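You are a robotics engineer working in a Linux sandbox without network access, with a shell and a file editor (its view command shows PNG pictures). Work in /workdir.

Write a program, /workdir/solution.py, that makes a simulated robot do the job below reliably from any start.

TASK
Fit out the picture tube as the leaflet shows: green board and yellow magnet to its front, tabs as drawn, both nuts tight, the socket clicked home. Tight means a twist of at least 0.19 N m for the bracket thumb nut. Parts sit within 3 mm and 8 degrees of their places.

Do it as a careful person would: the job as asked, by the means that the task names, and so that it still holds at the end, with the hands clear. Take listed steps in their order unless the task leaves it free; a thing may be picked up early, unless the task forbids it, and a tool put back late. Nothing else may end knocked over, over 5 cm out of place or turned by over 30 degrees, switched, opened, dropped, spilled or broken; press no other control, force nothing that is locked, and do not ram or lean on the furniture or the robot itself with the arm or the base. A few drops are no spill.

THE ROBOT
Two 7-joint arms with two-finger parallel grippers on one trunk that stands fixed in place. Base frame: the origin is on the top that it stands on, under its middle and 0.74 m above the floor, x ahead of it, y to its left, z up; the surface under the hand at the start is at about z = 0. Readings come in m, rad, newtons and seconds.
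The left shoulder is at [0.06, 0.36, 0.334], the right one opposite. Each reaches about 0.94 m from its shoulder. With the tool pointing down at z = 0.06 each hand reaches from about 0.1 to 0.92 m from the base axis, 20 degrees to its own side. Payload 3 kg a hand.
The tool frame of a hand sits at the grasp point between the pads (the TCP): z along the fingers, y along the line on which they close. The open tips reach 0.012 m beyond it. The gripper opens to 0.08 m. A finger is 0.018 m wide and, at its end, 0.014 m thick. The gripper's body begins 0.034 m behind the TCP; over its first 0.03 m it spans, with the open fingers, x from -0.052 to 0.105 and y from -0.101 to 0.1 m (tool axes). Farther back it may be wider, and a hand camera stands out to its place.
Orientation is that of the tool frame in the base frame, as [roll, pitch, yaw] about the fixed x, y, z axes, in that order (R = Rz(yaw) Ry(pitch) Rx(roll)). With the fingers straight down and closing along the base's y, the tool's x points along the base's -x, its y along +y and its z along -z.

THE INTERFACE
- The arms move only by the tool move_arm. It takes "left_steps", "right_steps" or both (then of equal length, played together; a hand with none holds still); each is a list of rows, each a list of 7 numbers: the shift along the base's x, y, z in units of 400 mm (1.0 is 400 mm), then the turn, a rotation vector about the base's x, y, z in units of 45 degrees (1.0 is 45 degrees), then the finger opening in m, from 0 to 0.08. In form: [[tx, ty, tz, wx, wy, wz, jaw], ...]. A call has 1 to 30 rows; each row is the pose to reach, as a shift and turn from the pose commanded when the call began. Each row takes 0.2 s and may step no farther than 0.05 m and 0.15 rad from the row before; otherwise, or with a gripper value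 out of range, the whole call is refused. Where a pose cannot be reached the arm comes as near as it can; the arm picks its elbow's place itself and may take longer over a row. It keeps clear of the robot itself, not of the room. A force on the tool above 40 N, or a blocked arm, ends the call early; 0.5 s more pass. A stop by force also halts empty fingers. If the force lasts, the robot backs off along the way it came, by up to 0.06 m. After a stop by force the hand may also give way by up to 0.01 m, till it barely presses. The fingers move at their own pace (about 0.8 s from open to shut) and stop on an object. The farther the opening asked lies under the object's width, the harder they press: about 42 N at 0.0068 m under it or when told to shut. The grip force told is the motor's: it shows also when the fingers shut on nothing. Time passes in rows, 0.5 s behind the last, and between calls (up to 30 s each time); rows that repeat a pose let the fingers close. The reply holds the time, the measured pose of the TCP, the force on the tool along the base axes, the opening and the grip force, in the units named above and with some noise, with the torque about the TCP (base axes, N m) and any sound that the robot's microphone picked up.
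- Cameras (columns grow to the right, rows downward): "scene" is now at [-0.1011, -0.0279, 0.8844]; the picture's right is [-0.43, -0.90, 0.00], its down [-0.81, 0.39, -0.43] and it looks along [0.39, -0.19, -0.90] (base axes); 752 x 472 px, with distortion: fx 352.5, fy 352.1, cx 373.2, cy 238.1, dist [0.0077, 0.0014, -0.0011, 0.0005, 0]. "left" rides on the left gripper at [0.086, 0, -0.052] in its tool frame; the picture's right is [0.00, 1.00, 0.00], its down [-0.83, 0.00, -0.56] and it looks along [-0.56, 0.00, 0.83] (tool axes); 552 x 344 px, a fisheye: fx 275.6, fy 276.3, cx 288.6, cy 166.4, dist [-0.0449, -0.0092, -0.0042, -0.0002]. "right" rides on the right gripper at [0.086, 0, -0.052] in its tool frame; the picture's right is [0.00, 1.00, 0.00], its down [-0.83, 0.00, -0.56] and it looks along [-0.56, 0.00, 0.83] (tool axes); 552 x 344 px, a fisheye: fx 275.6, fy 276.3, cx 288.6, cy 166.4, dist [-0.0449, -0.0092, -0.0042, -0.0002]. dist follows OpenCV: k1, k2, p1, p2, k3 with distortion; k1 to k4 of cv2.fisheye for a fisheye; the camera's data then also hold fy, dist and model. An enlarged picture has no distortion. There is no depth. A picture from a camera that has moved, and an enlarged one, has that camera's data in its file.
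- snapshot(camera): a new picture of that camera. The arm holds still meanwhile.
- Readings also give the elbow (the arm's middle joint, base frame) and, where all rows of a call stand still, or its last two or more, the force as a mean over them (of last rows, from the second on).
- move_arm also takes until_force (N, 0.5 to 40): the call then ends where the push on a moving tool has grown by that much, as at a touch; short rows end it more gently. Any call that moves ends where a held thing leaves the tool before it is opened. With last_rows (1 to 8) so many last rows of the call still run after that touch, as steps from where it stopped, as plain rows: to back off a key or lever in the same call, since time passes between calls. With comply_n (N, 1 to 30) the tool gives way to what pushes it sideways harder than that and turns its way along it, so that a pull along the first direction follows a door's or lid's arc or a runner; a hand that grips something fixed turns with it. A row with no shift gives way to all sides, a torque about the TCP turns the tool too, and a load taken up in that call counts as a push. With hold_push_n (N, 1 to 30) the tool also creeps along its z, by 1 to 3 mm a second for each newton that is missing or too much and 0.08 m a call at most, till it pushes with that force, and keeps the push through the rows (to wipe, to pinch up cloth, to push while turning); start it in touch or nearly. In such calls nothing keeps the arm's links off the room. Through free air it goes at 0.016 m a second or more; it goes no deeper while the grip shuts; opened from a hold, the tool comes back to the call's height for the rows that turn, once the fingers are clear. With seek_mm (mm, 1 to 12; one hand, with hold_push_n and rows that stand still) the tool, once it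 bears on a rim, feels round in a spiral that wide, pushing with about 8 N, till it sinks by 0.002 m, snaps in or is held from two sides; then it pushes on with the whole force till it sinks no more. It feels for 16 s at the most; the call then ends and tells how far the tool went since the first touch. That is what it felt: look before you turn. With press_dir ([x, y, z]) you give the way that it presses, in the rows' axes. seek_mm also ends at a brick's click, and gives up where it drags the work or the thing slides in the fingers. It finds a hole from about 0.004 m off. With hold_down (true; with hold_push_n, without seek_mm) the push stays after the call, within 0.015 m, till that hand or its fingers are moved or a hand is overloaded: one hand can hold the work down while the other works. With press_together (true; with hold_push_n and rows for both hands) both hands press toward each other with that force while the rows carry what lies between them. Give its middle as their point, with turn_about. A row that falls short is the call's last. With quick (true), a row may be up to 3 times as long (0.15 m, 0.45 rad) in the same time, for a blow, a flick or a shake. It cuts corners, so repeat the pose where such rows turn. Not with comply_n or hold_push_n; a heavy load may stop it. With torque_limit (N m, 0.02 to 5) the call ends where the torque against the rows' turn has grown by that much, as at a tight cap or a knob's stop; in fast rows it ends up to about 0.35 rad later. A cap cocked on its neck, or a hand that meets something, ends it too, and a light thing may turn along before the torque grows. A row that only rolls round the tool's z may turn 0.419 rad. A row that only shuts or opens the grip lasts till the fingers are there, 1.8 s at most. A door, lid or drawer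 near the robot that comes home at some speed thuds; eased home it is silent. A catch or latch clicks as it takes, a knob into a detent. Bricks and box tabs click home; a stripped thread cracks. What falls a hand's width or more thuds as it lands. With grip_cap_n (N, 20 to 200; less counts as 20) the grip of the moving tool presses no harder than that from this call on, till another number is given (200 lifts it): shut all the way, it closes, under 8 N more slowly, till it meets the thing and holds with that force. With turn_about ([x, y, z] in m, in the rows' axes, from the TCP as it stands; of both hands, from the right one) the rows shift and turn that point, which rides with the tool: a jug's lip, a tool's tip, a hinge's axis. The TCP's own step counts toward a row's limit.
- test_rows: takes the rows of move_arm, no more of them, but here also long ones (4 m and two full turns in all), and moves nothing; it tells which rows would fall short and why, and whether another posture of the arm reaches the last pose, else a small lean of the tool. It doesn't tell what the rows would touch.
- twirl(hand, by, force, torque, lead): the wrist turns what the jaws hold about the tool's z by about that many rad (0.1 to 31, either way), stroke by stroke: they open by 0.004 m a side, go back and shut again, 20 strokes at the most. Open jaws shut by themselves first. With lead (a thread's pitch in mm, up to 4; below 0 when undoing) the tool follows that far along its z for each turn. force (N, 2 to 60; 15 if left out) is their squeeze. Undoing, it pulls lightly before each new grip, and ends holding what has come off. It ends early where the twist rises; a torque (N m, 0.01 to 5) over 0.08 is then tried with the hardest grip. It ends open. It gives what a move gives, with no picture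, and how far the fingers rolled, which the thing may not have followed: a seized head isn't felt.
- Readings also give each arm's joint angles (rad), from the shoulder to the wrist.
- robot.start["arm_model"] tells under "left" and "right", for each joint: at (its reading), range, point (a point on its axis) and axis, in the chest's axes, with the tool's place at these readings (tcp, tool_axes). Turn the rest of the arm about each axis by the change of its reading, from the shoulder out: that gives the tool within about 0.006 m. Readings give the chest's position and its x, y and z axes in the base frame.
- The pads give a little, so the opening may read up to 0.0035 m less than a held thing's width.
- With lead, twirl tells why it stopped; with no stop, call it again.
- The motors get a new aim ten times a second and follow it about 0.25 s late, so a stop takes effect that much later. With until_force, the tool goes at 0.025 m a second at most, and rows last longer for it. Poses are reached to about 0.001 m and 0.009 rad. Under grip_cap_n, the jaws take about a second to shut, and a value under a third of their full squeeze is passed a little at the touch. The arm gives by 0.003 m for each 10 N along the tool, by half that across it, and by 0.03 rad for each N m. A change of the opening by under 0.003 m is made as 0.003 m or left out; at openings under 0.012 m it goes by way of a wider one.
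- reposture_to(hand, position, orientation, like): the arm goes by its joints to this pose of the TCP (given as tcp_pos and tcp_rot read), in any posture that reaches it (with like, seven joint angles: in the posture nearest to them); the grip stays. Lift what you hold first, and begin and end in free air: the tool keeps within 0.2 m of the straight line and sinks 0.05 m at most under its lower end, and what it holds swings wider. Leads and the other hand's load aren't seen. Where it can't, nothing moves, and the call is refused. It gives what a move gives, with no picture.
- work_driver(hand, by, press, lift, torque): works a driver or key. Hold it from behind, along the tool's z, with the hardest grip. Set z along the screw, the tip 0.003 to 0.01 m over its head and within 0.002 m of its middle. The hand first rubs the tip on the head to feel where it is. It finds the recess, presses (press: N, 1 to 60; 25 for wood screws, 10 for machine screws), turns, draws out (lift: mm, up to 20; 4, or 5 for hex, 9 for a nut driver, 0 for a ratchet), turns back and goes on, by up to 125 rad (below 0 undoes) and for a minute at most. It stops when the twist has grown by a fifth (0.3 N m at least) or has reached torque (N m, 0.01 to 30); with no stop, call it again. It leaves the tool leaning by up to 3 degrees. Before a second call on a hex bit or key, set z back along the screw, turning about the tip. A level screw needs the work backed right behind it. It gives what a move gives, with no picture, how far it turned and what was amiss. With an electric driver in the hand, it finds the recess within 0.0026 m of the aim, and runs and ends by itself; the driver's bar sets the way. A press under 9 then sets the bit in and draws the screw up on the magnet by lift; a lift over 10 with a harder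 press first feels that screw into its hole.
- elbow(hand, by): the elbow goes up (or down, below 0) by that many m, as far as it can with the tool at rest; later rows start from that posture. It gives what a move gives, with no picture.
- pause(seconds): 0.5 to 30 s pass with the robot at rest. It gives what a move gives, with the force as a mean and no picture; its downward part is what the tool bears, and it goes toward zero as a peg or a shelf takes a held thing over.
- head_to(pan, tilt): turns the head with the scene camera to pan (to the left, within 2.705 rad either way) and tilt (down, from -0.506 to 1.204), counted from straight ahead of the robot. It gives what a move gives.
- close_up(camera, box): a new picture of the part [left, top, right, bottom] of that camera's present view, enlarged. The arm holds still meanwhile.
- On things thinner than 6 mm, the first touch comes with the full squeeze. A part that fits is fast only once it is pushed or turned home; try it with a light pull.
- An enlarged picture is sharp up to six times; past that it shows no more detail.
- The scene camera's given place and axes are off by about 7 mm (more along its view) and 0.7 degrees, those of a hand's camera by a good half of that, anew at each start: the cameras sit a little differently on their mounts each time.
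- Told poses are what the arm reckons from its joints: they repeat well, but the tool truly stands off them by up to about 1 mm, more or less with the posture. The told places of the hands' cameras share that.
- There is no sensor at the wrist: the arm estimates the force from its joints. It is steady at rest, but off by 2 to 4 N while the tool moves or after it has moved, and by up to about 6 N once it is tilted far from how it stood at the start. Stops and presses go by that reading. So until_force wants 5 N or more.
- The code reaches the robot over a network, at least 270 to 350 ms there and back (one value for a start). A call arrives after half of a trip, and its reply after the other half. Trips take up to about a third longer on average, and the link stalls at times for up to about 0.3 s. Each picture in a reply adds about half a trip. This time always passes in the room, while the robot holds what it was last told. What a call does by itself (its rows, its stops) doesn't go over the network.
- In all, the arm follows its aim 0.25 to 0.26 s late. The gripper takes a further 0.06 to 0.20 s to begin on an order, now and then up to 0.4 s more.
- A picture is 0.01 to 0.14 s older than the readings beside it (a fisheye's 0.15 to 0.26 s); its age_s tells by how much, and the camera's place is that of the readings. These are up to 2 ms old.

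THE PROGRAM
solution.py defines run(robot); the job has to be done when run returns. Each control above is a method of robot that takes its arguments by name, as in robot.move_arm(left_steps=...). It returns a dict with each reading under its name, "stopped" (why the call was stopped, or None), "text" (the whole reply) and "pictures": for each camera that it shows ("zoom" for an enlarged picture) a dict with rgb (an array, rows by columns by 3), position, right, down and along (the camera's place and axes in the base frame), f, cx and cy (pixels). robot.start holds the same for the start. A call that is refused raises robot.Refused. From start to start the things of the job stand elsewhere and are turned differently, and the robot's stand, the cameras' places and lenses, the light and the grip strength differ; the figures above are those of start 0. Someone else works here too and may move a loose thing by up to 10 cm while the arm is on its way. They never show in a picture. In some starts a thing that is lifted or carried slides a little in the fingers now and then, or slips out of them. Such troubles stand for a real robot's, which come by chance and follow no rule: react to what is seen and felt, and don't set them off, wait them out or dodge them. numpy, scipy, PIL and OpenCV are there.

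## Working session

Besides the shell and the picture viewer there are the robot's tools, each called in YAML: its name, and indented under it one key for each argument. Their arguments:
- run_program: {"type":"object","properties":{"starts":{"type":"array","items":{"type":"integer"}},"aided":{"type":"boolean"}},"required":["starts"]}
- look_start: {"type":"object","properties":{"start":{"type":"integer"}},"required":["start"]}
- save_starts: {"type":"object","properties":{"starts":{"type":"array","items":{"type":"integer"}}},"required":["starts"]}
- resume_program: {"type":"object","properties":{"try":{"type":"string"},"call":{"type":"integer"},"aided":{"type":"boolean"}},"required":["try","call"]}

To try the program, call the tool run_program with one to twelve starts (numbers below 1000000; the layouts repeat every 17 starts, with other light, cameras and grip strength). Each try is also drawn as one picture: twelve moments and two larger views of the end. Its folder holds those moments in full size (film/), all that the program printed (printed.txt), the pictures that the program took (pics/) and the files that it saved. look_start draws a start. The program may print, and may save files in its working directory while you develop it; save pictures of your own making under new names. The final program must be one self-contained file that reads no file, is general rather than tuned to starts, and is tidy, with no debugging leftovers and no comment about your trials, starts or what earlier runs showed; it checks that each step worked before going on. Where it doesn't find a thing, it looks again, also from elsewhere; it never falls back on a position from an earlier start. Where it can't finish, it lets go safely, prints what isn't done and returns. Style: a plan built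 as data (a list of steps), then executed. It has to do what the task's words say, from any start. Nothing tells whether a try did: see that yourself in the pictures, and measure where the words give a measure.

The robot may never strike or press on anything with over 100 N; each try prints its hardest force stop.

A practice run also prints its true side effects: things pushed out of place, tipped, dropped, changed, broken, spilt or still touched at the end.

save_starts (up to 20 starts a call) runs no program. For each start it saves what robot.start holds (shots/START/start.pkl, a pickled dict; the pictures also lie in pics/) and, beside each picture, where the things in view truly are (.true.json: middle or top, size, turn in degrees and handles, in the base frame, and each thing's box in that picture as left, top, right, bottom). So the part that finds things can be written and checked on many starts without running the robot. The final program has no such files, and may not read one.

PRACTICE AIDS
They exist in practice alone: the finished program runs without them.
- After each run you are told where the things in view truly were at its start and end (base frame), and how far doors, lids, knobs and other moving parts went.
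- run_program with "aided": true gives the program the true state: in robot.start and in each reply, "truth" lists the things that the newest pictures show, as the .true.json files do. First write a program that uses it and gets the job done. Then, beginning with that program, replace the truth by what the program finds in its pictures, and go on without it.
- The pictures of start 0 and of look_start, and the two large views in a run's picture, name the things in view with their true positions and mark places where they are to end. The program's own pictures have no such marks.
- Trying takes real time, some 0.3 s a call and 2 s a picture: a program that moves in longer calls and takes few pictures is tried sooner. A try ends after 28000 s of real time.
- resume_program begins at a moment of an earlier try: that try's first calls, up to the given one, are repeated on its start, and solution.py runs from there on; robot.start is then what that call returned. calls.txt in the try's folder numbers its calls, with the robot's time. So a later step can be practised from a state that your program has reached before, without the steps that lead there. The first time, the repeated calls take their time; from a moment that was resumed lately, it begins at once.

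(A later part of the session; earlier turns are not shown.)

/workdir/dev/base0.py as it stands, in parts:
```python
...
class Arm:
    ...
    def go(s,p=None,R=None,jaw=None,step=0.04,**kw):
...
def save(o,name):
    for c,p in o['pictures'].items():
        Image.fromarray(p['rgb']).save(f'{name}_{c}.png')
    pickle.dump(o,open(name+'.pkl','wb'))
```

```bash
cd /workdir; ls -R runs/002_start0 | head -80; cat runs/002_start0/printed.txt | head -60; cat runs/002_start0/calls.txt
```

```text
runs/002_start0:
calls.txt
film
film.png
leaf.pkl
leaf_right.png
leafz0.pkl
leafz0_zoom.png
leafz1.pkl
leafz1_zoom.png
leafz2.pkl
leafz2_zoom.png
leafz3.pkl
leafz3_zoom.png
leafz4.pkl
leafz4_zoom.png
pics
printed.txt
scenez.pkl
scenez_zoom.png
solution.py
top.pkl
top_right.png
topz.pkl
topz_zoom.png

runs/002_start0/film:
00_0s.png
01_0s.png
02_5s.png
03_5s.png
04_5s.png
05_5s.png
06_11s.png
07_11s.png
08_11s.png
09_11s.png
10_13s.png
11_13s.png

runs/002_start0/pics:
000_left.json
000_left.png
000_right.json
000_right.png
000_scene.json
000_scene.png
003_right.json
003_right.png
005_zoom.json
005_zoom.png
006_zoom.json
006_zoom.png
007_zoom.json
007_zoom.png
008_zoom.json
008_zoom.png
009_zoom.json
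009_zoom.png
012_right.json
012_right.png
013_zoom.json
013_zoom.png
014_zoom.json
014_zoom.png
['Refused', '__class__', '__delattr__', '__dict__', '__dir__', '__doc__', '__eq__', '__firstlineno__', '__format__', '__ge__', '__getattr__', '__getattribute__', '__getstate__', '__gt__', '__hash__', '__init__', '__init_subclass__', '__le__', '__lt__', '__module__', '__ne__', '__new__', '__reduce__', '__reduce_ex__', '__repr__', '__setattr__', '__sizeof__', '__static_attributes__', '__str__', '__subclasshook__', '__weakref__', '_answer', '_n', 'start']
left go [0.35 0.3  0.35] [0.3499, 0.3002, 0.3496] [-3.138, 0.0, -3.14] None []
time_s: 3.1
left_tcp_pos: [0.3499, 0.3002, 0.3496]
left_tcp_rot: [-3.138, 0.0, -3.14]
left_contact_force: [0.4, 1.1, -0.1]
left_ft_torque: [0.03, -0.13, -0.01]
left_width: 0.0801
left_gripper_force: 0.0
left_joint angles: [0.38, -0.855, -0.155, 2.751, -0.12, 1.241, 0.319]
left_elbow: [-0.107, 0.4409, 0.603]
right_tcp_pos: [0.2893, -0.4378, 0.3371]
right_tcp_rot: [3.14, 0.0, 3.141]
right_contact_force: [1.6, -1.0, 1.5]
right_ft_torque: [0.16, 0.16, -0.03]
right_width: 0.0801
right_gripper_force: 0.1
right_joint angles: [0.145, -1.155, -0.394, 2.873, -0.361, 1.405, 0.042]
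right_elbow: [-0.191, -0.429, 0.5311]
left joints allow a turn about the tool's z of: [4.887, -2.443]
chest position: [-0.0002, 0.0001, 0.334]
chest axes: [[1.0, 0.0002, 0.0], [-0.0002, 1.0, 0.0], [0.0, 0.0, 1.0]]
head pan, tilt: [-0.443, 1.122]
right go [ 0.4  -0.34  0.28] [0.3714, -0.3654, 0.2947] [-3.135, 0.454, 3.032] None []
time_s: 5.0
left_tcp_pos: [0.3498, 0.3003, 0.3499]
left_tcp_rot: [-3.14, 0.0, -3.14]
left_contact_force: [0.6, 1.6, -0.6]
left_ft_torque: [-0.01, -0.05, -0.06]
left_width: 0.0801
left_gripper_force: 0.1
left_joint angles: [0.38, -0.855, -0.155, 2.751, -0.12, 1.244, 0.319]
left_elbow: [-0.107, 0.4409, 0.603]
right_tcp_pos: [0.3714, -0.3654, 0.2947]
right_tcp_rot: [-3.135, 0.454, 3.032]
right_contact_force: [-0.7, 0.5, 0.8]
right_ft_torque: [0.03, 0.1, -0.22]
right_width: 0.0801
right_gripper_force: 0.1
right_joint angles: [0.798, -1.436, -0.874, 3.033, -1.222, 1.213, 0.902]
right_elbow: [-0.1079, -0.623, 0.4289]
right hand out of reach, approached as far as the arm can: row 4 (row 4: the arm would meet the robot's body; short by 0.009 m and 0.035 rad)
right joints allow a turn about the tool's z of: [1.047, -0.175]
chest position: [-0.0, 0.0001, 0.334]
chest axes: [[1.0, 0.0004, 0.0], [-0.0004, 1.0, 0.0], [0.0, 0.0, 1.0]]
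head pan, tilt: [-0.443, 1.122]
taken dict_keys(['stopped', 'text', 'taken', 'truth', 'pictures'])
0.56 times; it has an f, cx and cy of its own {'position': array([ 0.2715, -0.355 ,  0.3034]), 'right': array([ 0.1134,  0.9935, -0.0051]), 'down': array([ 0.4949, -0.052 ,  0.8674]), 'along': array([ 0.8615, -0.1009, -0.4976]), 'f': 154.5, 'cx': 331.3, 'cy': 220.4, 'age_s': 0.175, 'rgb': (552, 552, 3)}
1.19 times; it has an f, cx and cy of its own {'position': array([ 0.2715, -0.355 ,  0.3034]), 'right': array([ 0.1134,  0.9935, -0.0051]), 'down': array([ 0.4949, -0.052 ,  0.8673]), 'along': array([ 0.8615, -0.1009, -0.4976]), 'f': 327.6, 'cx': 535.9, 'cy': 459.1, 'age_s': 0.165, 'rgb': (552, 552, 3)}
1.36 times; it has an f, cx and cy of its own {'position': array([ 0.2715, -0.355 ,  0.3034]), 'right': array([ 0.1134,  0.9935, -0.0051]), 'down': array([ 0.4949, -0.052 ,  0.8673]), 'along': array([ 0.8615, -0.1009, -0.4976]), 'f': 374.8, 'cx': 45.5, 'cy': 462.3, 'age_s': 0.164, 'rgb': (552, 552, 3)}
0.91 times; it has an f, cx and cy of its own {'position': array([ 0.2715, -0.355 ,  0.3034]), 'right': array([ 0.1134,  0.9935, -0.0051]), 'down': array([ 0.4949, -0.052 ,  0.8674]), 'along': array([ 0.8615, -0.1009, -0.4976]), 'f': 251.6, 'cx': 539.3, 'cy': 12.3, 'age_s': 0.177, 'rgb': (552, 552, 3)}
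1.29 times; it has an f, cx and cy of its own {'position': array([ 0.2715, -0.355 ,  0.3034]), 'right': array([ 0.1134,  0.9935, -0.0051]), 'down': array([ 0.4949, -0.052 ,  0.8674]), 'along': array([ 0.8615, -0.1009, -0.4976]), 'f': 355.7, 'cx': 44.3, 'cy': 68.6, 'age_s': 0.154, 'rgb': (552, 552, 3)}
right go [ 0.3  -0.4   0.28] [0.2717, -0.4251, 0.2953] [3.117, -0.328, -3.099] None []
1 3.1 s move_arm
2 5.0 s move_arm
3 5.3 s snapshot
4 6.0 s close_up
5 6.7 s close_up
6 7.3 s close_up
7 8.0 s close_up
8 8.7 s close_up
9 11.2 s move_arm
10 11.6 s snapshot
11 12.3 s close_up
12 13.2 s close_up
```

View /workdir/runs/002_start0/film.png

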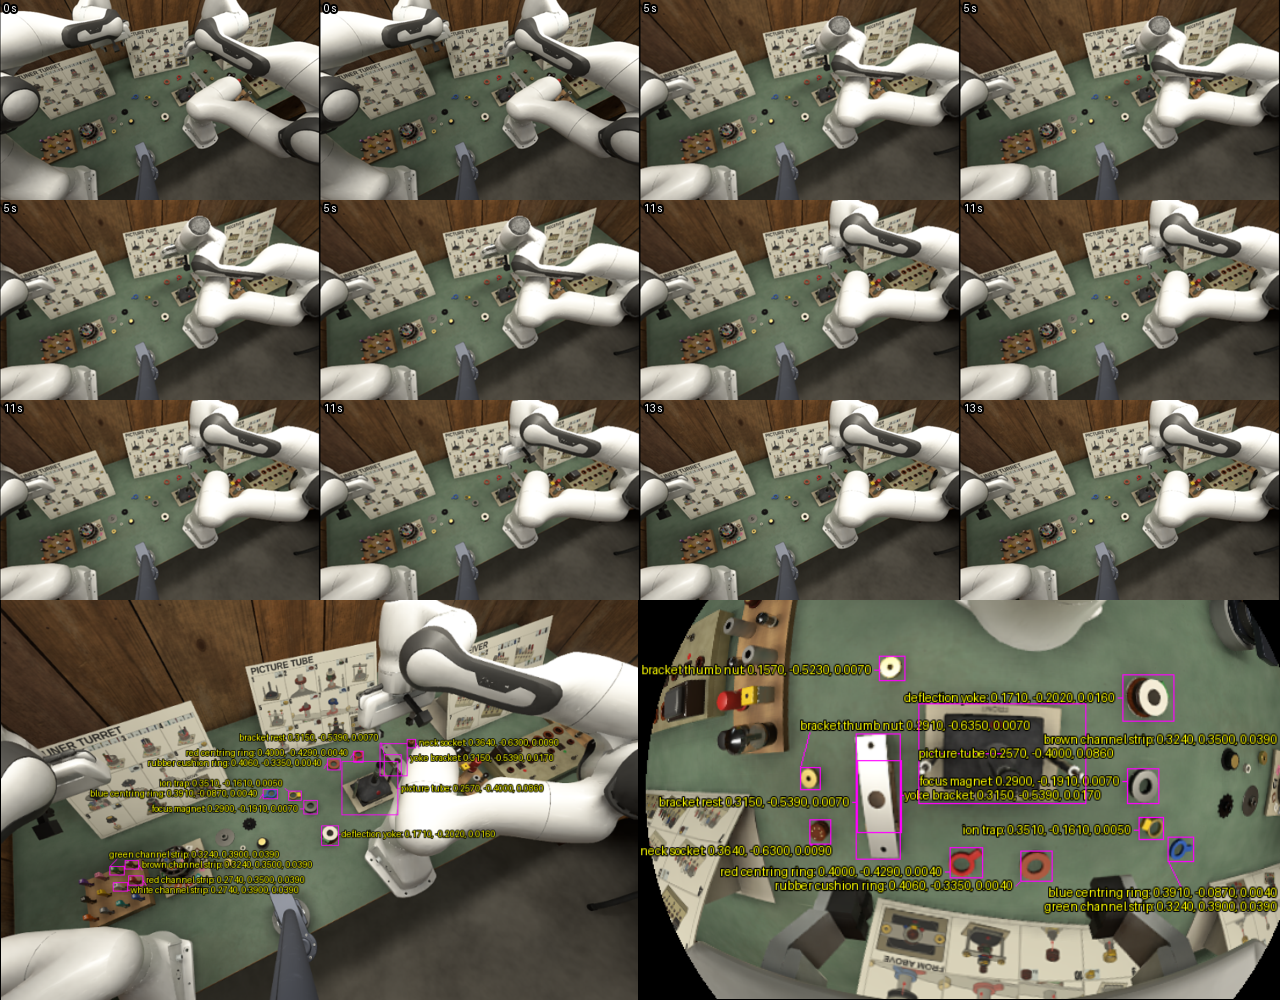

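```bash
cd /workdir/runs/002_start0; python3 -c "
from PIL import Image
W=Image.new('RGB',(552*3,552*2))
for i,n in enumerate(['leaf_right','leafz0_zoom','leafz1_zoom','leafz2_zoom','leafz3_zoom','leafz4_zoom']):
    W.paste(Image.open(n+'.png').rotate(180),((i%3)*552,(i//3)*552))
W.save('/workdir/pics/a.png')
W=Image.new('RGB',(552*2+752,752))
for i,n in enumerate(['top_right','topz_zoom','scenez_zoom']):
    W.paste(Image.open(n+'.png'),((i%3)*552,0))
W.save('/workdir/pics/b.png')
"
```

```text
(no output)
```

View /workdir/pics/a.png

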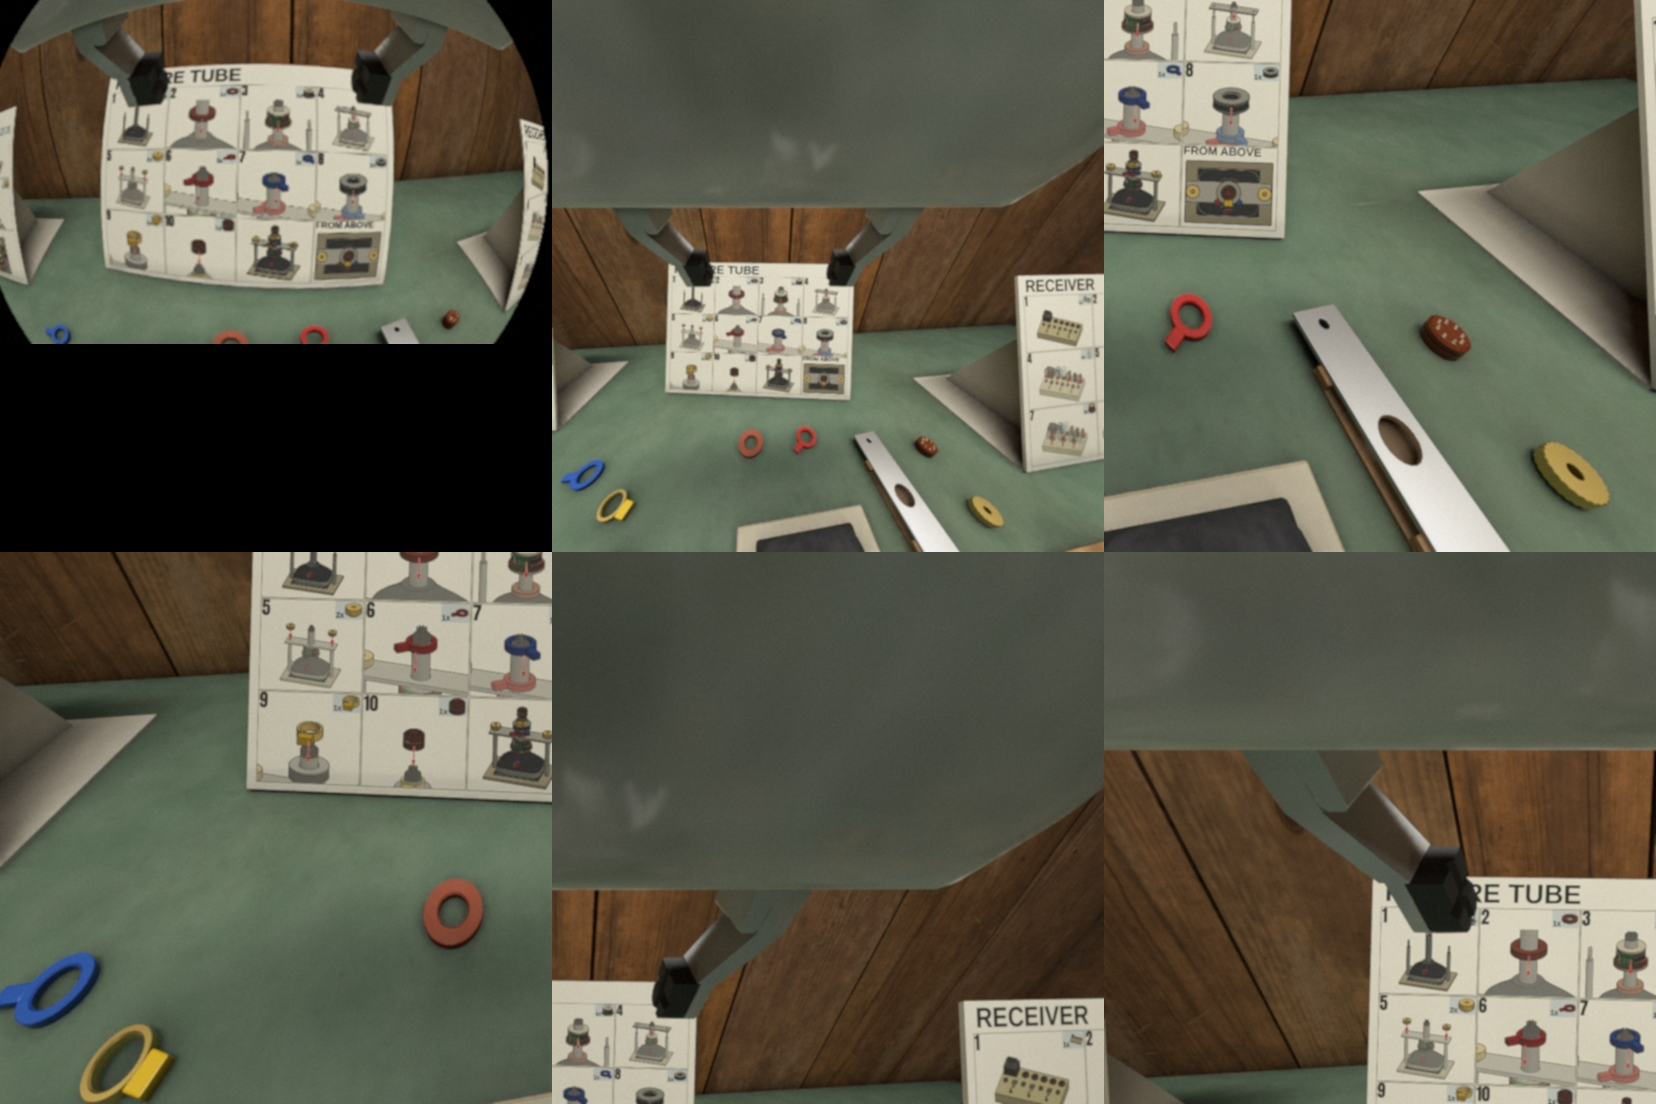

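View /workdir/pics/b.png

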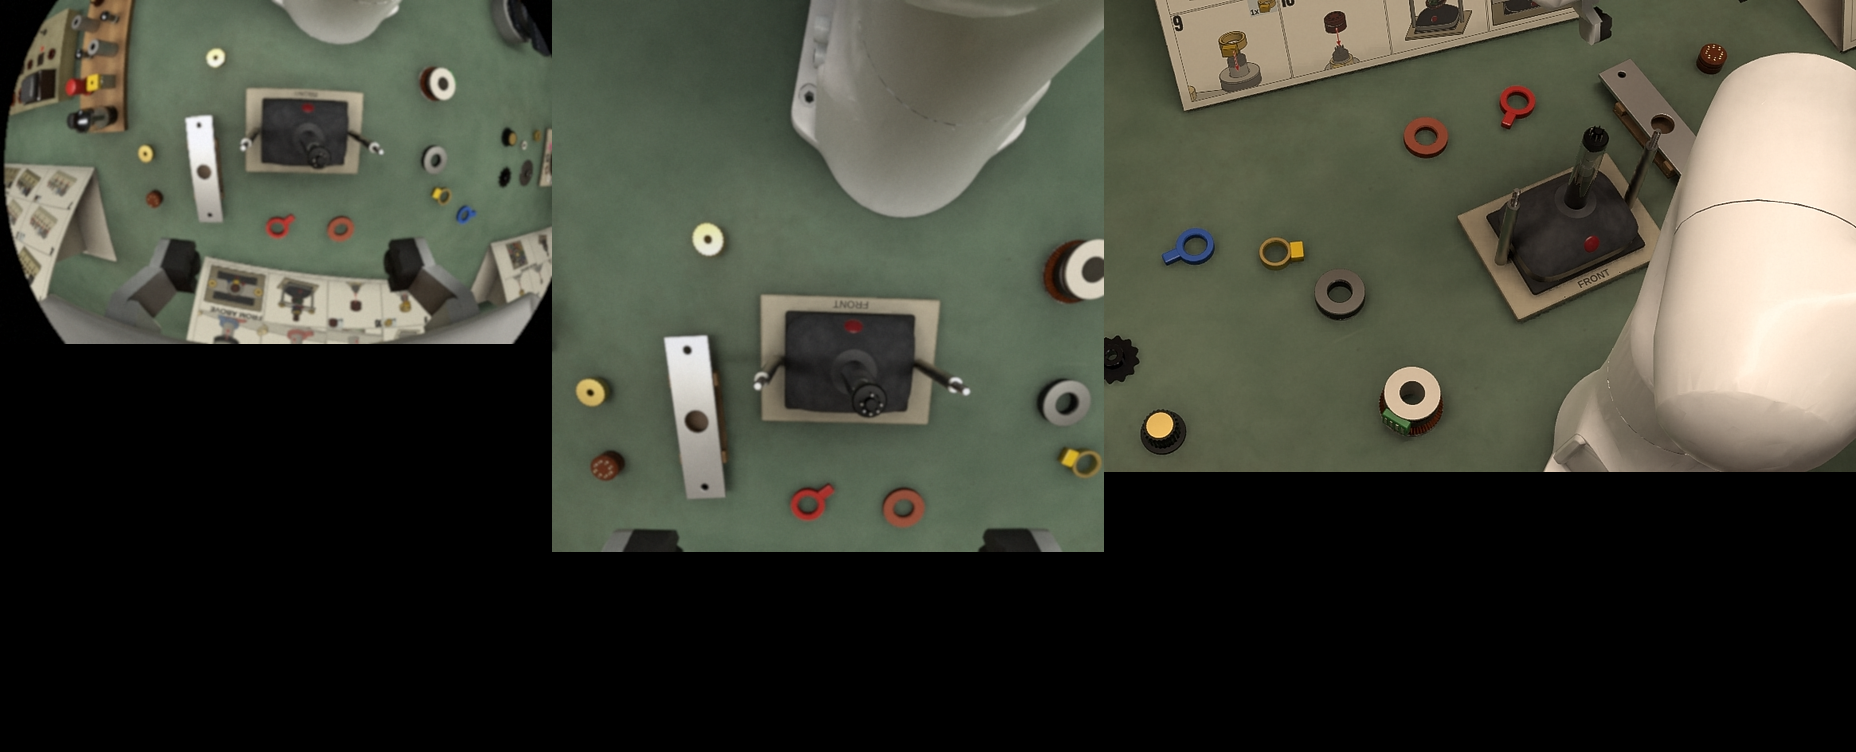

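```bash
cd /workdir; cat dev/base0.py > solution.py; cat >> solution.py <<'EOF'
def run(robot):
    R=Arm(robot,'right'); L=Arm(robot,'left')
    R.go(jaw=0.08)
    xs=[415,350,278,200]; ys=[228,160,90]
    for j,y in enumerate(ys):
        for i,x in enumerate(xs):
            o=robot.close_up(camera='right',box=[x-40,y-40,x+40,y+40]); save(o,f'p{j*4+i}'); print(o['text'])
    o=robot.snapshot(camera='scene'); save(o,'sc')
    for j,b in enumerate([[290,60,375,130],[290,110,375,190],[360,110,450,180]]):
        o=robot.close_up(camera='scene',box=b); save(o,f's{j}')
EOF
```

```text
(no output)
```

resume_program:
  try: "002_start0"
  call: 2

```text
start 0: the program ran to its end; ended at 18 s after 17 calls; force stops 0; side effects: none; picture: runs/003_start0/film.png
truly, at the start (base frame, m): rubber cushion ring middle [0.406, -0.335, 0.004], turned 113.0 degrees; deflection yoke middle [0.171, -0.202, 0.016], turned -148.0 degrees; yoke bracket middle [0.315, -0.539, 0.017], turned 4.0 degrees; red centring ring middle [0.4, -0.429, 0.004], turned -141.0 degrees; blue centring ring middle [0.391, -0.087, 0.004], turned -178.0 degrees; focus magnet middle [0.29, -0.191, 0.007], turned -97.0 degrees; ion trap middle [0.351, -0.161, 0.005], turned -19.0 degrees; bracket thumb nut middle [0.157, -0.523, 0.007], turned -157.0 degrees; bracket thumb nut middle [0.291, -0.635, 0.007], turned -96.0 degrees; neck socket middle [0.364, -0.63, 0.009], turned -165.0 degrees; picture tube middle [0.257, -0.4, 0.086], turned -90.0 degrees; bracket rest middle [0.315, -0.539, 0.007], turned -86.0 degrees; picture tube leaflet middle [0.595, -0.362, 0.133], turned -99.0 degrees; turret leaflet middle [0.564, 0.23, 0.133], turned -90.0 degrees; tall glass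 tube middle [0.229, -0.698, 0.053], turned -90.0 degrees; detent star middle [0.32, 0.01, 0.006], turned -90.0 degrees
truly, at the end (base frame, m): rubber cushion ring middle [0.406, -0.335, 0.004], turned 113.0 degrees; deflection yoke middle [0.171, -0.202, 0.016], turned -148.0 degrees; yoke bracket middle [0.315, -0.539, 0.017], turned 4.0 degrees; red centring ring middle [0.4, -0.429, 0.004], turned -141.0 degrees; blue centring ring middle [0.391, -0.087, 0.004], turned -178.0 degrees; focus magnet middle [0.29, -0.191, 0.007], turned -97.0 degrees; ion trap middle [0.351, -0.161, 0.005], turned -19.0 degrees; bracket thumb nut middle [0.291, -0.635, 0.007], turned -96.0 degrees; neck socket middle [0.364, -0.63, 0.009], turned -165.0 degrees; picture tube middle [0.257, -0.4, 0.086], turned -90.0 degrees; picture tube leaflet middle [0.595, -0.362, 0.133], turned -99.0 degrees; brown channel strip middle [0.324, 0.35, 0.039], turned -90.0 degrees; red channel strip middle [0.274, 0.35, 0.039], turned -90.0 degrees; green channel strip middle [0.324, 0.39, 0.039], turned -90.0 degrees; white channel strip middle [0.274, 0.39, 0.039], turned -90.0 degrees; blue channel strip middle [0.224, 0.35, 0.039], turned -90.0 degrees
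right go [ 0.3715 -0.3655  0.2945] [0.3713, -0.3656, 0.2945] [-3.135, 0.454, 3.031] None []
4.64 times; it has an f, cx and cy of its own
6.00 times; it has an f, cx and cy of its own
6.36 times; it has an f, cx and cy of its own
5.50 times; it has an f, cx and cy of its own
5.12 times; it has an f, cx and cy of its own
6.36 times; it has an f, cx and cy of its own
6.76 times; it has an f, cx and cy of its own
5.93 times; it has an f, cx and cy of its own
4.46 times; it has an f, cx and cy of its own
5.76 times; it has an f, cx and cy of its own
6.13 times; it has an f, cx and cy of its own
5.34 times; it has an f, cx and cy of its own
```

```bash
cd /workdir/runs/003_start0; python3 -c "
from PIL import Image
W=Image.new('RGB',(552*4,552*3))
for i in range(12):
    W.paste(Image.open(f'p{i}_zoom.png').rotate(180),((i%4)*552,(i//4)*552))
W.save('/workdir/pics/a.png')
"
```

```text
(no output)
```

View /workdir/pics/a.png

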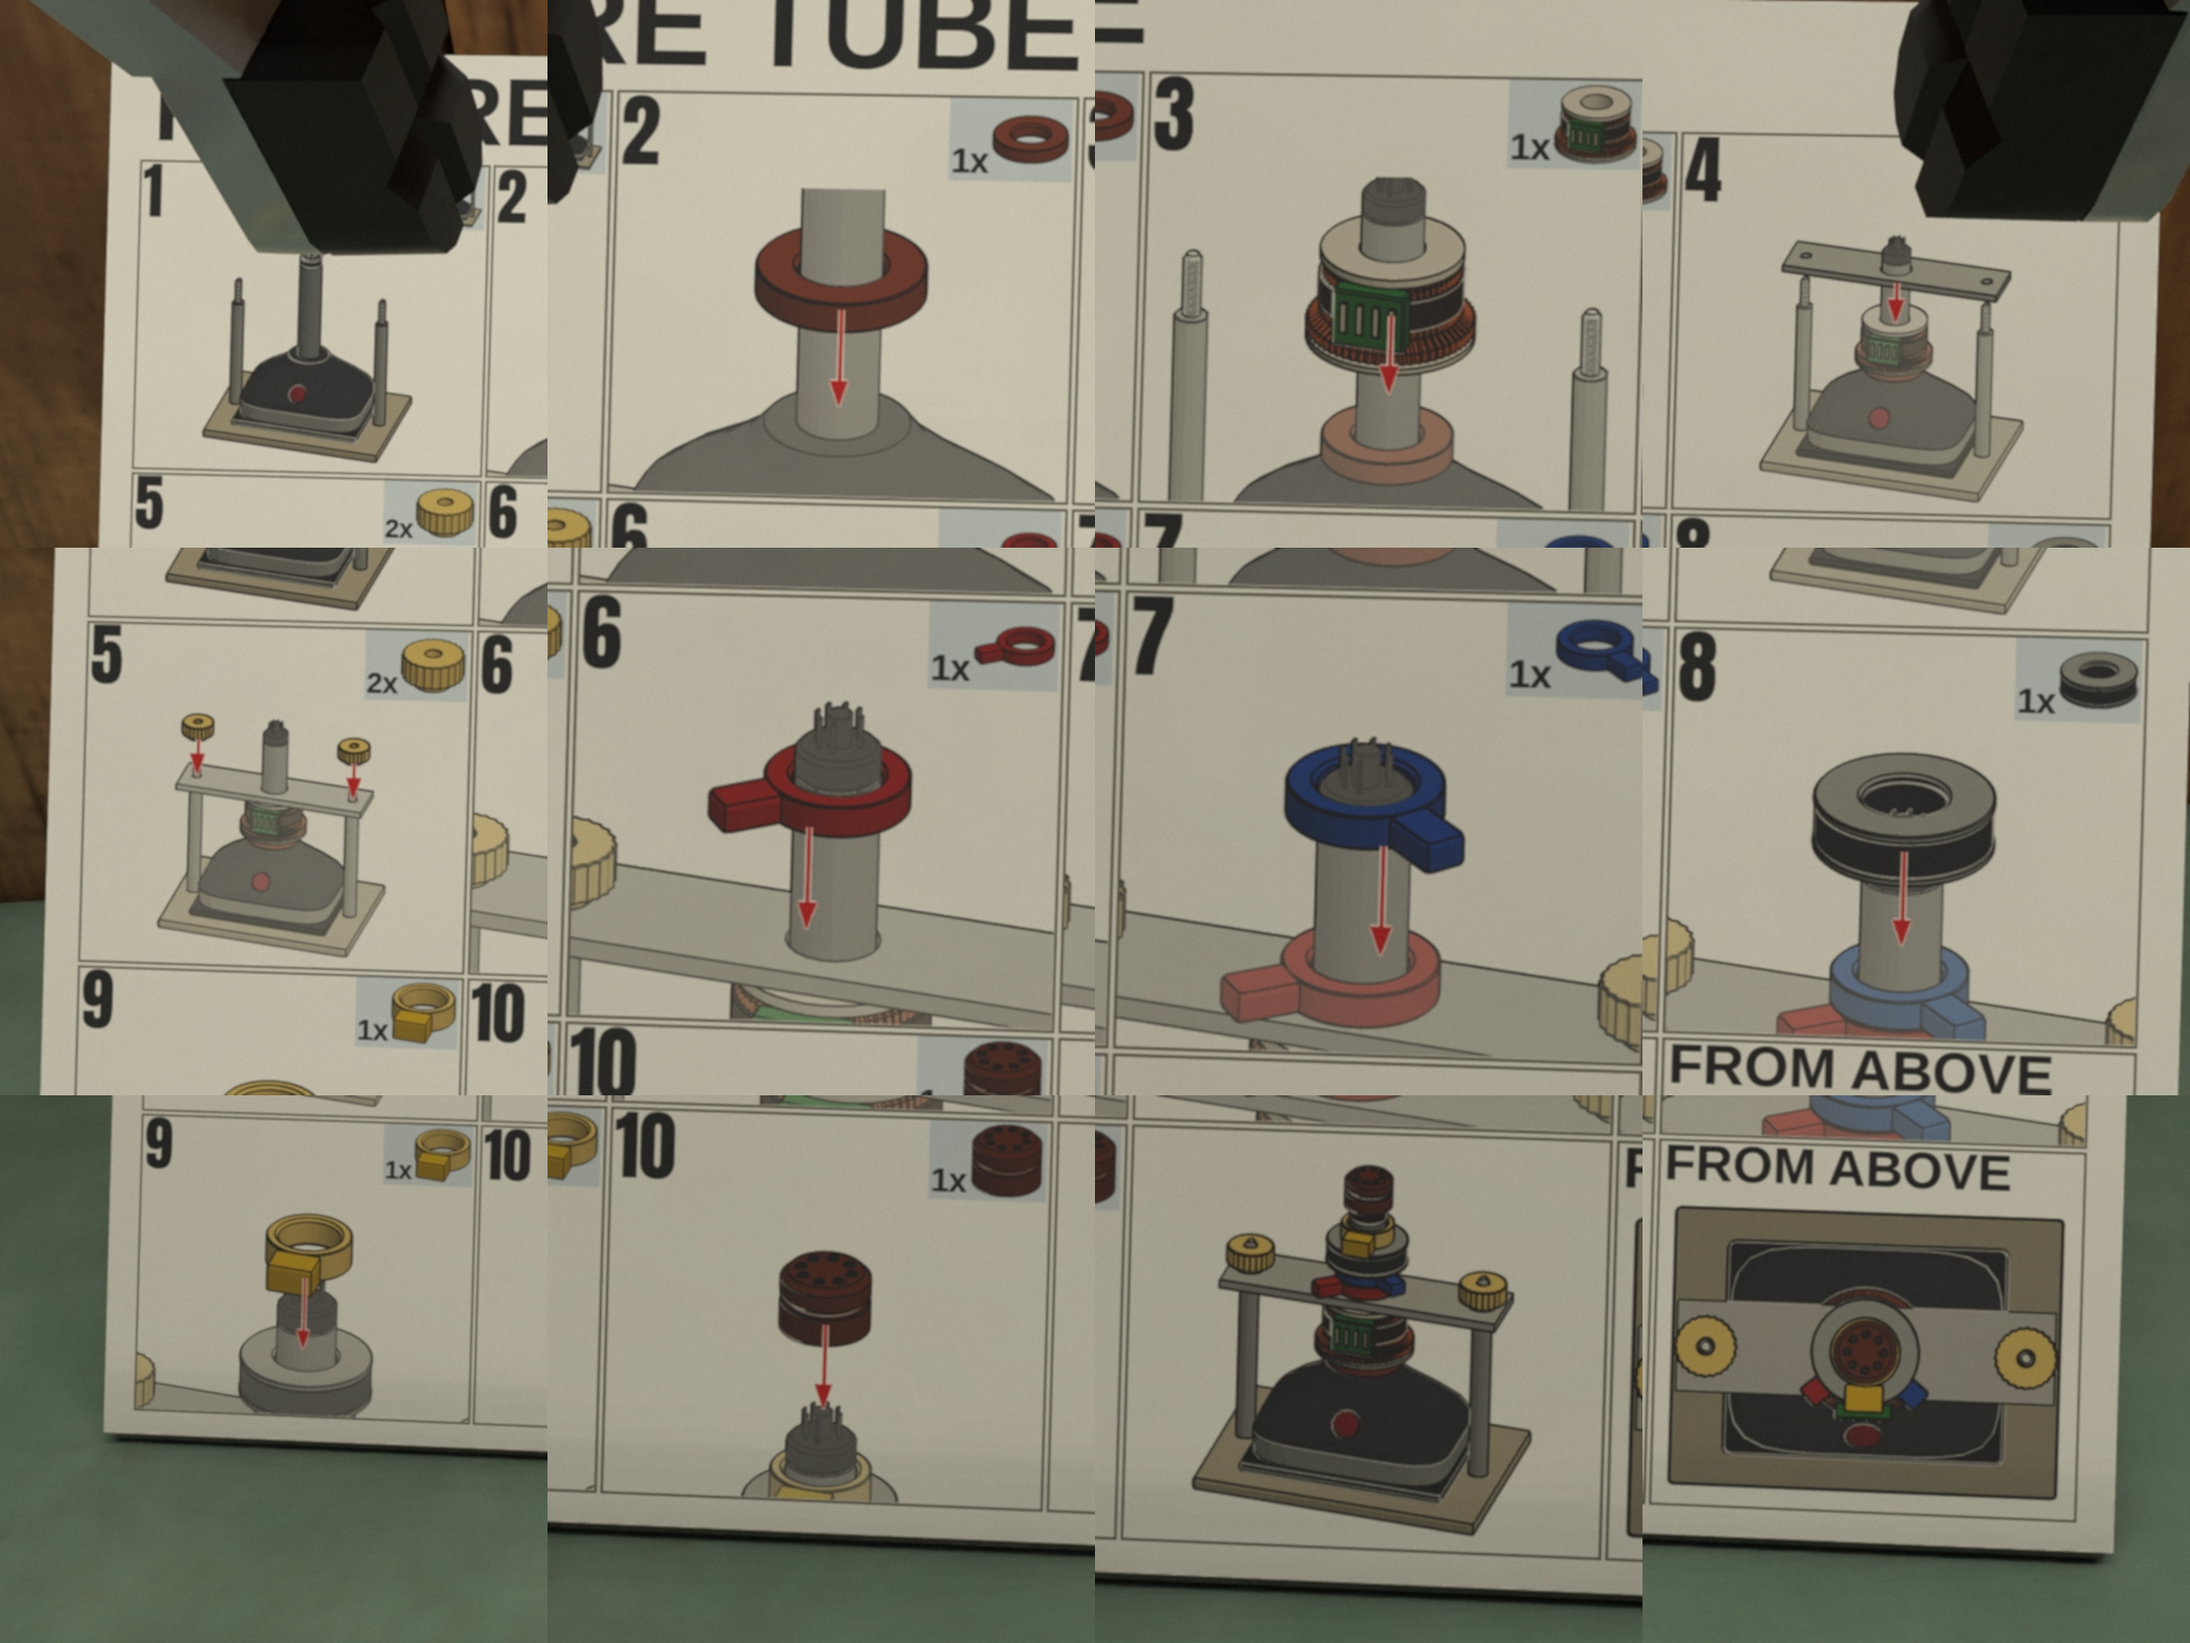

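```bash
cd /workdir; cat > dev/kin.py <<'EOF'
import numpy as np, pickle
from scipy.spatial.transform import Rotation as Rot
def Rz(a): 
    a=np.radians(a); return np.array([[np.cos(a),-np.sin(a),0],[np.sin(a),np.cos(a),0],[0,0,1]])
DOWN=np.diag([-1.,1,-1])
def tool(yaw=0,pitch=0):
    return Rz(yaw)@Rot.from_euler('y',-pitch,degrees=True).as_matrix()@DOWN
def rod(ax,t):
    K=np.array([[0,-ax[2],ax[1]],[ax[2],0,-ax[0]],[-ax[1],ax[0],0]])
    return np.eye(3)+np.sin(t)*K+(1-np.cos(t))*K@K
class Chain:
    def __init__(s,start,hand):
        m=start['arm_model'][hand]; c=np.array(start['chest position'])
        s.at=np.array(m['at']); s.lim=np.array(m['range']); s.pt=np.array(m['point'])+c
        s.ax=np.array(m['axis']); s.ax/=np.linalg.norm(s.ax,axis=1)[:,None]
        s.tcp=np.array(m['tcp'])+c; s.R=Rot.from_matrix(np.array(m['tool_axes']).T).as_matrix()
    def fk(s,q):
        R=np.eye(3); t=np.zeros(3); P=[];A=[]
        for i in range(7):
            P.append(R@s.pt[i]+t); A.append(R@s.ax[i])
            Q=rod(s.ax[i],q[i]-s.at[i]); t=t+R@(s.pt[i]-Q@s.pt[i]); R=R@Q
        return R@s.tcp+t,R@s.R,np.array(P),np.array(A)
    def ik(s,p,R,q,n=60):
        q=np.array(q,float)
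        for _ in range(n):
            t,Q,P,A=s.fk(q)
            e=np.r_[p-t,0.3*Rot.from_matrix(R@Q.T).as_rotvec()]
            if np.linalg.norm(e)<1e-5: return q
            J=np.vstack([np.cross(A,t-P).T,0.3*A.T])
            d=J.T@np.linalg.solve(J@J.T+1e-4*np.eye(6),e)
            q=np.clip(q+d*min(1,0.5/np.abs(d).max()),s.lim[:,0],s.lim[:,1])
        return None
EOF
cat > dev/t1.py <<'EOF'
from kin import *
st=pickle.load(open('/workdir/shots/0/start.pkl','rb'))
C=Chain(st,'right')
print(C.fk([0.798,-1.436,-0.874,3.033,-1.222,1.213,0.902])[0])
for s in range(17):
    t=pickle.load(open(f'/workdir/shots/{s}/start.pkl','rb'))
    print(s,t['right_joint angles'],t['right_tcp_pos'],C.fk(t['right_joint angles'])[0].round(4),np.round(t['right_tcp_rot'],2))
rng=np.random.default_rng(0)
np.set_printoptions(precision=2,suppress=True,linewidth=160)
for p in [(0.257,-0.35,0.14),(0.257,-0.35,0.2)]:
    out=[]
    for k in range(300):
        q=C.ik(np.array(p),tool(rng.uniform(-180,180)),rng.uniform(C.lim[:,0],C.lim[:,1]))
        if q is None: continue
        t,Q,P,A=C.fk(q)
        w=P[4]-t
        out.append((np.degrees(np.arctan2(w[1],w[0])),q,P[3],P[4]))
    out.sort(key=lambda o:o[0])
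    print(p,len(out))
    for o in out[::max(1,len(out)//30)]: print(round(o[0]),o[1][:6],o[2],o[3])
EOF
cd dev; python3 t1.py
```

```text
[ 0.37146991 -0.36539511  0.29503641]
0 [0.145, -1.155, -0.394, 2.873, -0.363, 1.405, 0.042] [0.2892, -0.4381, 0.3371] [ 0.2892 -0.4378  0.3369] [3.14 0.   3.14]
1 [-0.113, -0.81, 0.038, 2.882, 0.033, 1.07, -0.103] [0.3516, -0.3821, 0.2924] [ 0.3515 -0.3818  0.2923] [ 3.14  0.   -3.14]
2 [-0.49, -0.468, 0.021, 2.602, 0.01, 1.009, -0.478] [0.4057, -0.5355, 0.3107] [ 0.4058 -0.5349  0.3108] [ 3.14 -0.   -3.14]
3 [-0.529, -0.468, -0.005, 2.445, -0.003, 1.164, -0.534] [0.4081, -0.5662, 0.37] [ 0.408  -0.5661  0.3704] [3.14 0.   3.14]
4 [-0.583, -0.525, 0.019, 2.648, 0.014, 1.018, -0.572] [0.3745, -0.5578, 0.3107] [ 0.3742 -0.5578  0.3106] [ 3.14  0.   -3.14]
5 [-0.374, -0.878, -0.023, 2.731, -0.016, 1.29, -0.382] [0.3263, -0.4723, 0.3642] [ 0.3262 -0.4725  0.3645] [3.14 0.   3.14]
6 [-1.52, -0.312, -0.03, 2.564, -0.01, 0.89, -1.541] [0.0689, -0.7797, 0.2756] [ 0.0688 -0.7795  0.2753] [3.14 0.   3.14]
7 [-0.262, -0.496, -0.002, 2.515, -0.002, 1.122, -0.262] [0.4385, -0.462, 0.3517] [ 0.4385 -0.4624  0.3522] [-3.14  0.   -3.14]
8 [-0.096, -0.946, -0.086, 2.756, -0.072, 1.332, -0.129] [0.3278, -0.4148, 0.3673] [ 0.3275 -0.4148  0.3669] [-3.14  0.   -3.14]
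9 [-0.398, -0.815, -0.017, 2.717, -0.014, 1.239, -0.403] [0.338, -0.4838, 0.3567] [ 0.3384 -0.4837  0.357 ] [-3.14  0.    3.14]
10 [-0.546, -0.696, 0.014, 2.731, 0.01, 1.107, -0.541] [0.3439, -0.5266, 0.3242] [ 0.3436 -0.5265  0.3242] [3.14 0.   3.14]
11 [-0.183, -0.656, -0.271, 2.826, -0.197, 0.965, -0.284] [0.355, -0.4998, 0.2735] [ 0.3549 -0.4994  0.2729] [3.14 0.   3.14]
12 [-0.321, -0.579, -0.016, 2.532, -0.01, 1.187, -0.33] [0.4103, -0.4838, 0.3704] [ 0.4103 -0.4836  0.3701] [-3.14  0.    3.14]
13 [-0.307, -0.899, -0.028, 2.784, -0.023, 1.258, -0.318] [0.3264, -0.4547, 0.3482] [ 0.3263 -0.4539  0.3479] [-3.14  0.   -3.14]
14 [-1.562, -0.333, 0.012, 2.543, 0.005, 0.932, -1.555] [0.0692, -0.78, 0.2902] [ 0.0688 -0.7798  0.2897] [-3.14  0.    3.14]
15 [-0.403, -0.386, 0.019, 2.608, 0.009, 0.92, -0.391] [0.4316, -0.5099, 0.2837] [ 0.4316 -0.5099  0.2836] [-3.14  0.    3.14]
16 [-0.358, -0.48, -0.019, 2.456, -0.009, 1.166, -0.37] [0.4323, -0.5082, 0.3697] [ 0.4321 -0.5081  0.3698] [ 3.14  0.   -3.14]
(0.257, -0.35, 0.14) 5
-51 [-1.32 -0.41  1.1   2.89 -2.41 -0.56] [ 0.11 -0.25  0.64] [ 0.31 -0.42  0.35]
-34 [-1.12 -0.27  0.98  2.85 -2.66 -0.49] [ 0.1  -0.29  0.65] [ 0.33 -0.4   0.35]
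-32 [-1.09 -0.25  0.96  2.85 -2.69 -0.49] [ 0.1  -0.3   0.65] [ 0.33 -0.4   0.35]
24 [ 0.94 -0.18 -0.77  2.83  2.86 -0.46] [ 0.11 -0.39  0.66] [ 0.34 -0.31  0.35]
49 [-1.81  0.34  2.09  2.87  2.53 -0.52] [ 0.11 -0.44  0.65] [ 0.32 -0.28  0.35]
(0.257, -0.35, 0.2) 0
```

```bash
cd /workdir; cat > dev/aik.py <<'EOF'
import numpy as np
from kin import *
# analytic Panda IK in right-arm convention; left is mirrored
LIM=np.array([[-2.86234, 2.86234], [-1.72788, 1.72788], [-2.86234, 2.86234], [0.10472, 3.03687], [-2.86234, 2.86234], [-0.57596, 3.12414], [-3.64774, 2.07694]])
def dh(a,d,al,th):
    ca,sa,c,s=np.cos(al),np.sin(al),np.cos(th),np.sin(th)
    return np.array([[c,-s,0,a],[s*ca,c*ca,-sa,-d*sa],[s*sa,c*sa,ca,d*ca],[0,0,0,1]])
h=np.pi/2
DH=[(0,0.334,0),(0,0,-h),(0,0.316,h),(0.0825,0,h),(-0.0825,0.384,-h),(0,0,h),(0.088,0.207,h)]
def frames(qp):
    T=np.eye(4); F=[]
    for (a,d,al),t in zip(DH,qp):
        T=T@dh(a,d,al,t); F.append(T)
    return F
if __name__=='__main__':
    st=pickle.load(open('/workdir/shots/0/start.pkl','rb'))
    np.set_printoptions(precision=4,suppress=True)
    for hand in ('right','left'):
        C=Chain(st,hand)
        for k in range(3):
            q=np.random.uniform(LIM[:,0],LIM[:,1])
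            s=1 if hand=='right' else -1
            qp=np.array([s*q[0],q[1],q[2]*s,-q[3],s*q[4],np.pi-q[5],s*q[6]])
            for sg in [(1,1,1),(-1,1,1),(1,-1,1),(-1,-1,1)]:
                qq=qp.copy(); qq[2]*=sg[0]; qq[4]*=sg[1]
                F=frames(qq)[-1]
                t,R,_,_=C.fk(q)
                if np.linalg.norm(F[:3,3]+[0.06,-0.36*s,0]-t)<0.003: print(hand,sg,q[6],Rot.from_matrix(F[:3,:3].T@R).as_rotvec())
EOF
cd dev; python3 aik.py
```

```text
right (1, 1, 1) 1.5886494271783866 [-0.0001  0.0004 -3.1416]
right (1, 1, 1) -1.0075294437597693 [ 0.0001 -0.0004 -3.1415]
right (1, 1, 1) -0.8032760782452724 [ 0.0002 -0.0002 -3.1416]
left (1, 1, 1) -2.450796305251889 [0.0001 0.     3.1416]
left (1, 1, 1) -2.023183814347432 [ 0.      0.0001 -3.1415]
left (1, 1, 1) 0.21378352240983522 [ 0.     -0.      3.1414]
```

```bash
cd /workdir; cat >> dev/aik.py <<'EOF'

def solve(hand,p,R,q7):
    """all postures with joint 7 at q7"""
    s=1 if hand=='right' else -1
    S=np.array([0.06,-0.36*s,0.334])
    R7=R@np.diag([-1.,-1,1]); t7=s*q7
    z7=R7[:,2]; x6=R7@np.array([np.cos(t7),-np.sin(t7),0]); y6=-z7; z6=np.cross(x6,y6)
    W=p-0.207*z7-0.088*x6; v=W-S; d=np.linalg.norm(v)
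    a=np.hypot(0.316,0.0825); b=np.hypot(0.384,0.0825); al=np.arctan2(0.0825,0.316); be=np.arctan2(0.0825,0.384)
    c=(a*a+b*b-d*d)/(2*a*b)
    if abs(c)>1: return []
    q4=np.pi-np.arccos(c)+al+be
    g=np.arccos((b*b+d*d-a*a)/(2*b*d))+be
    # forearm axis z5 = sin(q6p) x6 + cos(q6p) y6
    A,B=x6@v/d,y6@v/d; m=np.hypot(A,B)
    if abs(np.cos(g))>m: return []
    out=[]
    for sg in (1,-1):
        t6=np.arctan2(A,B)+sg*np.arccos(np.cos(g)/m)
        t6=(t6+1)%(2*np.pi)-1
        z5=np.sin(t6)*x6+np.cos(t6)*y6; x5=np.cos(t6)*x6-np.sin(t6)*y6; y5=np.cross(z5,x5)
        x4=v-(v@z5)*z5; x4/=np.linalg.norm(x4); x4=-x4
        t5=np.arctan2(-x4@y5,x4@x5)
        z4=np.cross(x4,z5); t4=-q4
        x3=np.cos(t4)*x4-np.sin(t4)*z5; z3=np.sin(t4)*x4+np.cos(t4)*z5
        for sh in (1,-1):
            t2=sh*np.arccos(np.clip(z3[2],-1,1)); t1=np.arctan2(sh*z3[1],sh*z3[0])
            x2=np.array([np.cos(t1)*np.cos(t2),np.sin(t1)*np.cos(t2),-np.sin(t2)]); z2=np.array([-np.sin(t1),np.cos(t1),0])
            t3=np.arctan2(x3@z2,x3@x2)
            out.append(np.array([s*t1,t2,s*t3,q4,s*t5,np.pi-t6,q7]))
    return out
def margin(q,n=7): return np.minimum(q-LIM[:,0],LIM[:,1]-q)[:n].min()
EOF
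cat > dev/t2.py <<'EOF'
from aik import *
st=pickle.load(open('/workdir/shots/0/start.pkl','rb'))
np.set_printoptions(precision=2,suppress=True,linewidth=200)
for hand in ('right','left'):
    C=Chain(st,hand); q=np.array([0.3,-0.5,0.4,2.3,0.3,1.2,0.5]); t,R,_,_=C.fk(q)
    print(solve(hand,t,R,0.5))
for name,sel in (('normal',lambda q:abs(q[4])<1.8),('flip',lambda q:abs(q[4])>=1.8)):
  print(name,'rows z, cols r', np.arange(0.10,0.34,0.02))
  for z in [0.01,0.05,0.10,0.12,0.14,0.16,0.18,0.2,0.22,0.25,0.3]:
    row=[]
    for r in np.arange(0.10,0.34,0.02):
        best=-1
        for q7 in np.arange(-np.pi,np.pi,0.03):
            for q in solve('right',np.array([0.06+r,-0.36,z]),tool(0),q7):
                if sel(q): best=max(best,margin(q,6))
        row.append(best)
    print(z,np.array(row))
EOF
cd dev; python3 t2.py
```

```text
[array([-2.84,  0.5 , -2.74,  2.3 ,  0.3 ,  1.2 ,  0.5 ]), array([ 0.3, -0.5,  0.4,  2.3,  0.3,  1.2,  0.5]), array([ 0.91,  2.13, -3.08,  2.3 ,  2.84,  3.18,  0.5 ]), array([-2.23, -2.13,  0.06,  2.3 ,  2.84,  3.18,  0.5 ])]
[array([-2.84,  0.5 , -2.74,  2.3 ,  0.3 ,  1.2 ,  0.5 ]), array([ 0.3, -0.5,  0.4,  2.3,  0.3,  1.2,  0.5]), array([ 0.91,  2.13, -3.08,  2.3 ,  2.84,  3.18,  0.5 ]), array([-2.23, -2.13,  0.06,  2.3 ,  2.84,  3.18,  0.5 ])]
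normal rows z, cols r [0.1  0.12 0.14 0.16 0.18 0.2  0.22 0.24 0.26 0.28 0.3  0.32]
0.01 [-0.38 -0.27 -0.22 -0.16 -0.11 -0.04  0.02  0.09  0.23  0.32  0.27  0.31]
0.05 [-0.35 -0.29 -0.23 -0.16 -0.08  0.01  0.09  0.16  0.13  0.14  0.19  0.24]
0.1 [-0.32 -0.25 -0.18 -0.16 -0.17 -0.19 -0.12 -0.05  0.01  0.08  0.14  0.2 ]
0.12 [-0.53 -0.49 -0.47 -0.41 -0.29 -0.2  -0.13 -0.06  0.    0.07  0.13  0.19]
0.14 [-0.67 -0.69 -0.71 -0.4  -0.29 -0.2  -0.13 -0.06  0.    0.07  0.13  0.19]
0.16 [-0.69 -0.7  -0.72 -0.35 -0.26 -0.18 -0.11 -0.05  0.01  0.08  0.14  0.2 ]
0.18 [-0.73 -0.72 -0.41 -0.3  -0.23 -0.16 -0.1  -0.03  0.03  0.09  0.15  0.21]
0.2 [-0.91 -0.58 -0.34 -0.26 -0.19 -0.13 -0.07 -0.01  0.05  0.1   0.16  0.22]
0.22 [-0.66 -0.4  -0.28 -0.22 -0.16 -0.1  -0.04  0.01  0.07  0.12  0.18  0.23]
0.25 [-0.41 -0.26 -0.2  -0.15 -0.1  -0.04  0.01  0.06  0.11  0.16  0.21  0.27]
0.3 [-0.18 -0.1  -0.06 -0.03  0.02  0.06  0.1   0.14  0.19  0.24  0.29  0.34]
flip rows z, cols r [0.1  0.12 0.14 0.16 0.18 0.2  0.22 0.24 0.26 0.28 0.3  0.32]
0.01 [0.01 0.05 0.1  0.15 0.2  0.25 0.3  0.36 0.41 0.4  0.35 0.3 ]
0.05 [-0.04  0.01  0.06  0.11  0.17  0.22  0.27  0.33  0.32  0.28  0.25  0.21]
0.1 [-0.08 -0.02  0.03  0.09  0.14  0.2   0.22  0.2   0.17  0.15  0.13  0.1 ]
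0.12 [-0.08 -0.03  0.03  0.09  0.14  0.17  0.15  0.14  0.12  0.1   0.08  0.05]
0.14 [-0.08 -0.03  0.03  0.09  0.11  0.1   0.09  0.08  0.06  0.05  0.03  0.01]
0.16 [-0.08 -0.02  0.03  0.03  0.04  0.03  0.03  0.02  0.01 -0.01 -0.02 -0.04]
0.18 [-0.1  -0.07 -0.05 -0.04 -0.03 -0.03 -0.03 -0.04 -0.05 -0.06 -0.07 -0.09]
0.2 [-0.18 -0.15 -0.12 -0.11 -0.1  -0.09 -0.09 -0.09 -0.1  -0.11 -0.12 -0.13]
0.22 [-0.26 -0.22 -0.2  -0.18 -0.16 -0.16 -0.15 -0.15 -0.16 -0.16 -0.17 -0.18]
0.25 [-0.38 -0.34 -0.31 -0.28 -0.26 -0.25 -0.24 -0.24 -0.24 -0.24 -0.25 -0.26]
0.3 [-0.55 -0.51 -0.48 -0.45 -0.42 -0.41 -0.39 -0.39 -0.38 -0.38 -0.38 -0.39]
```

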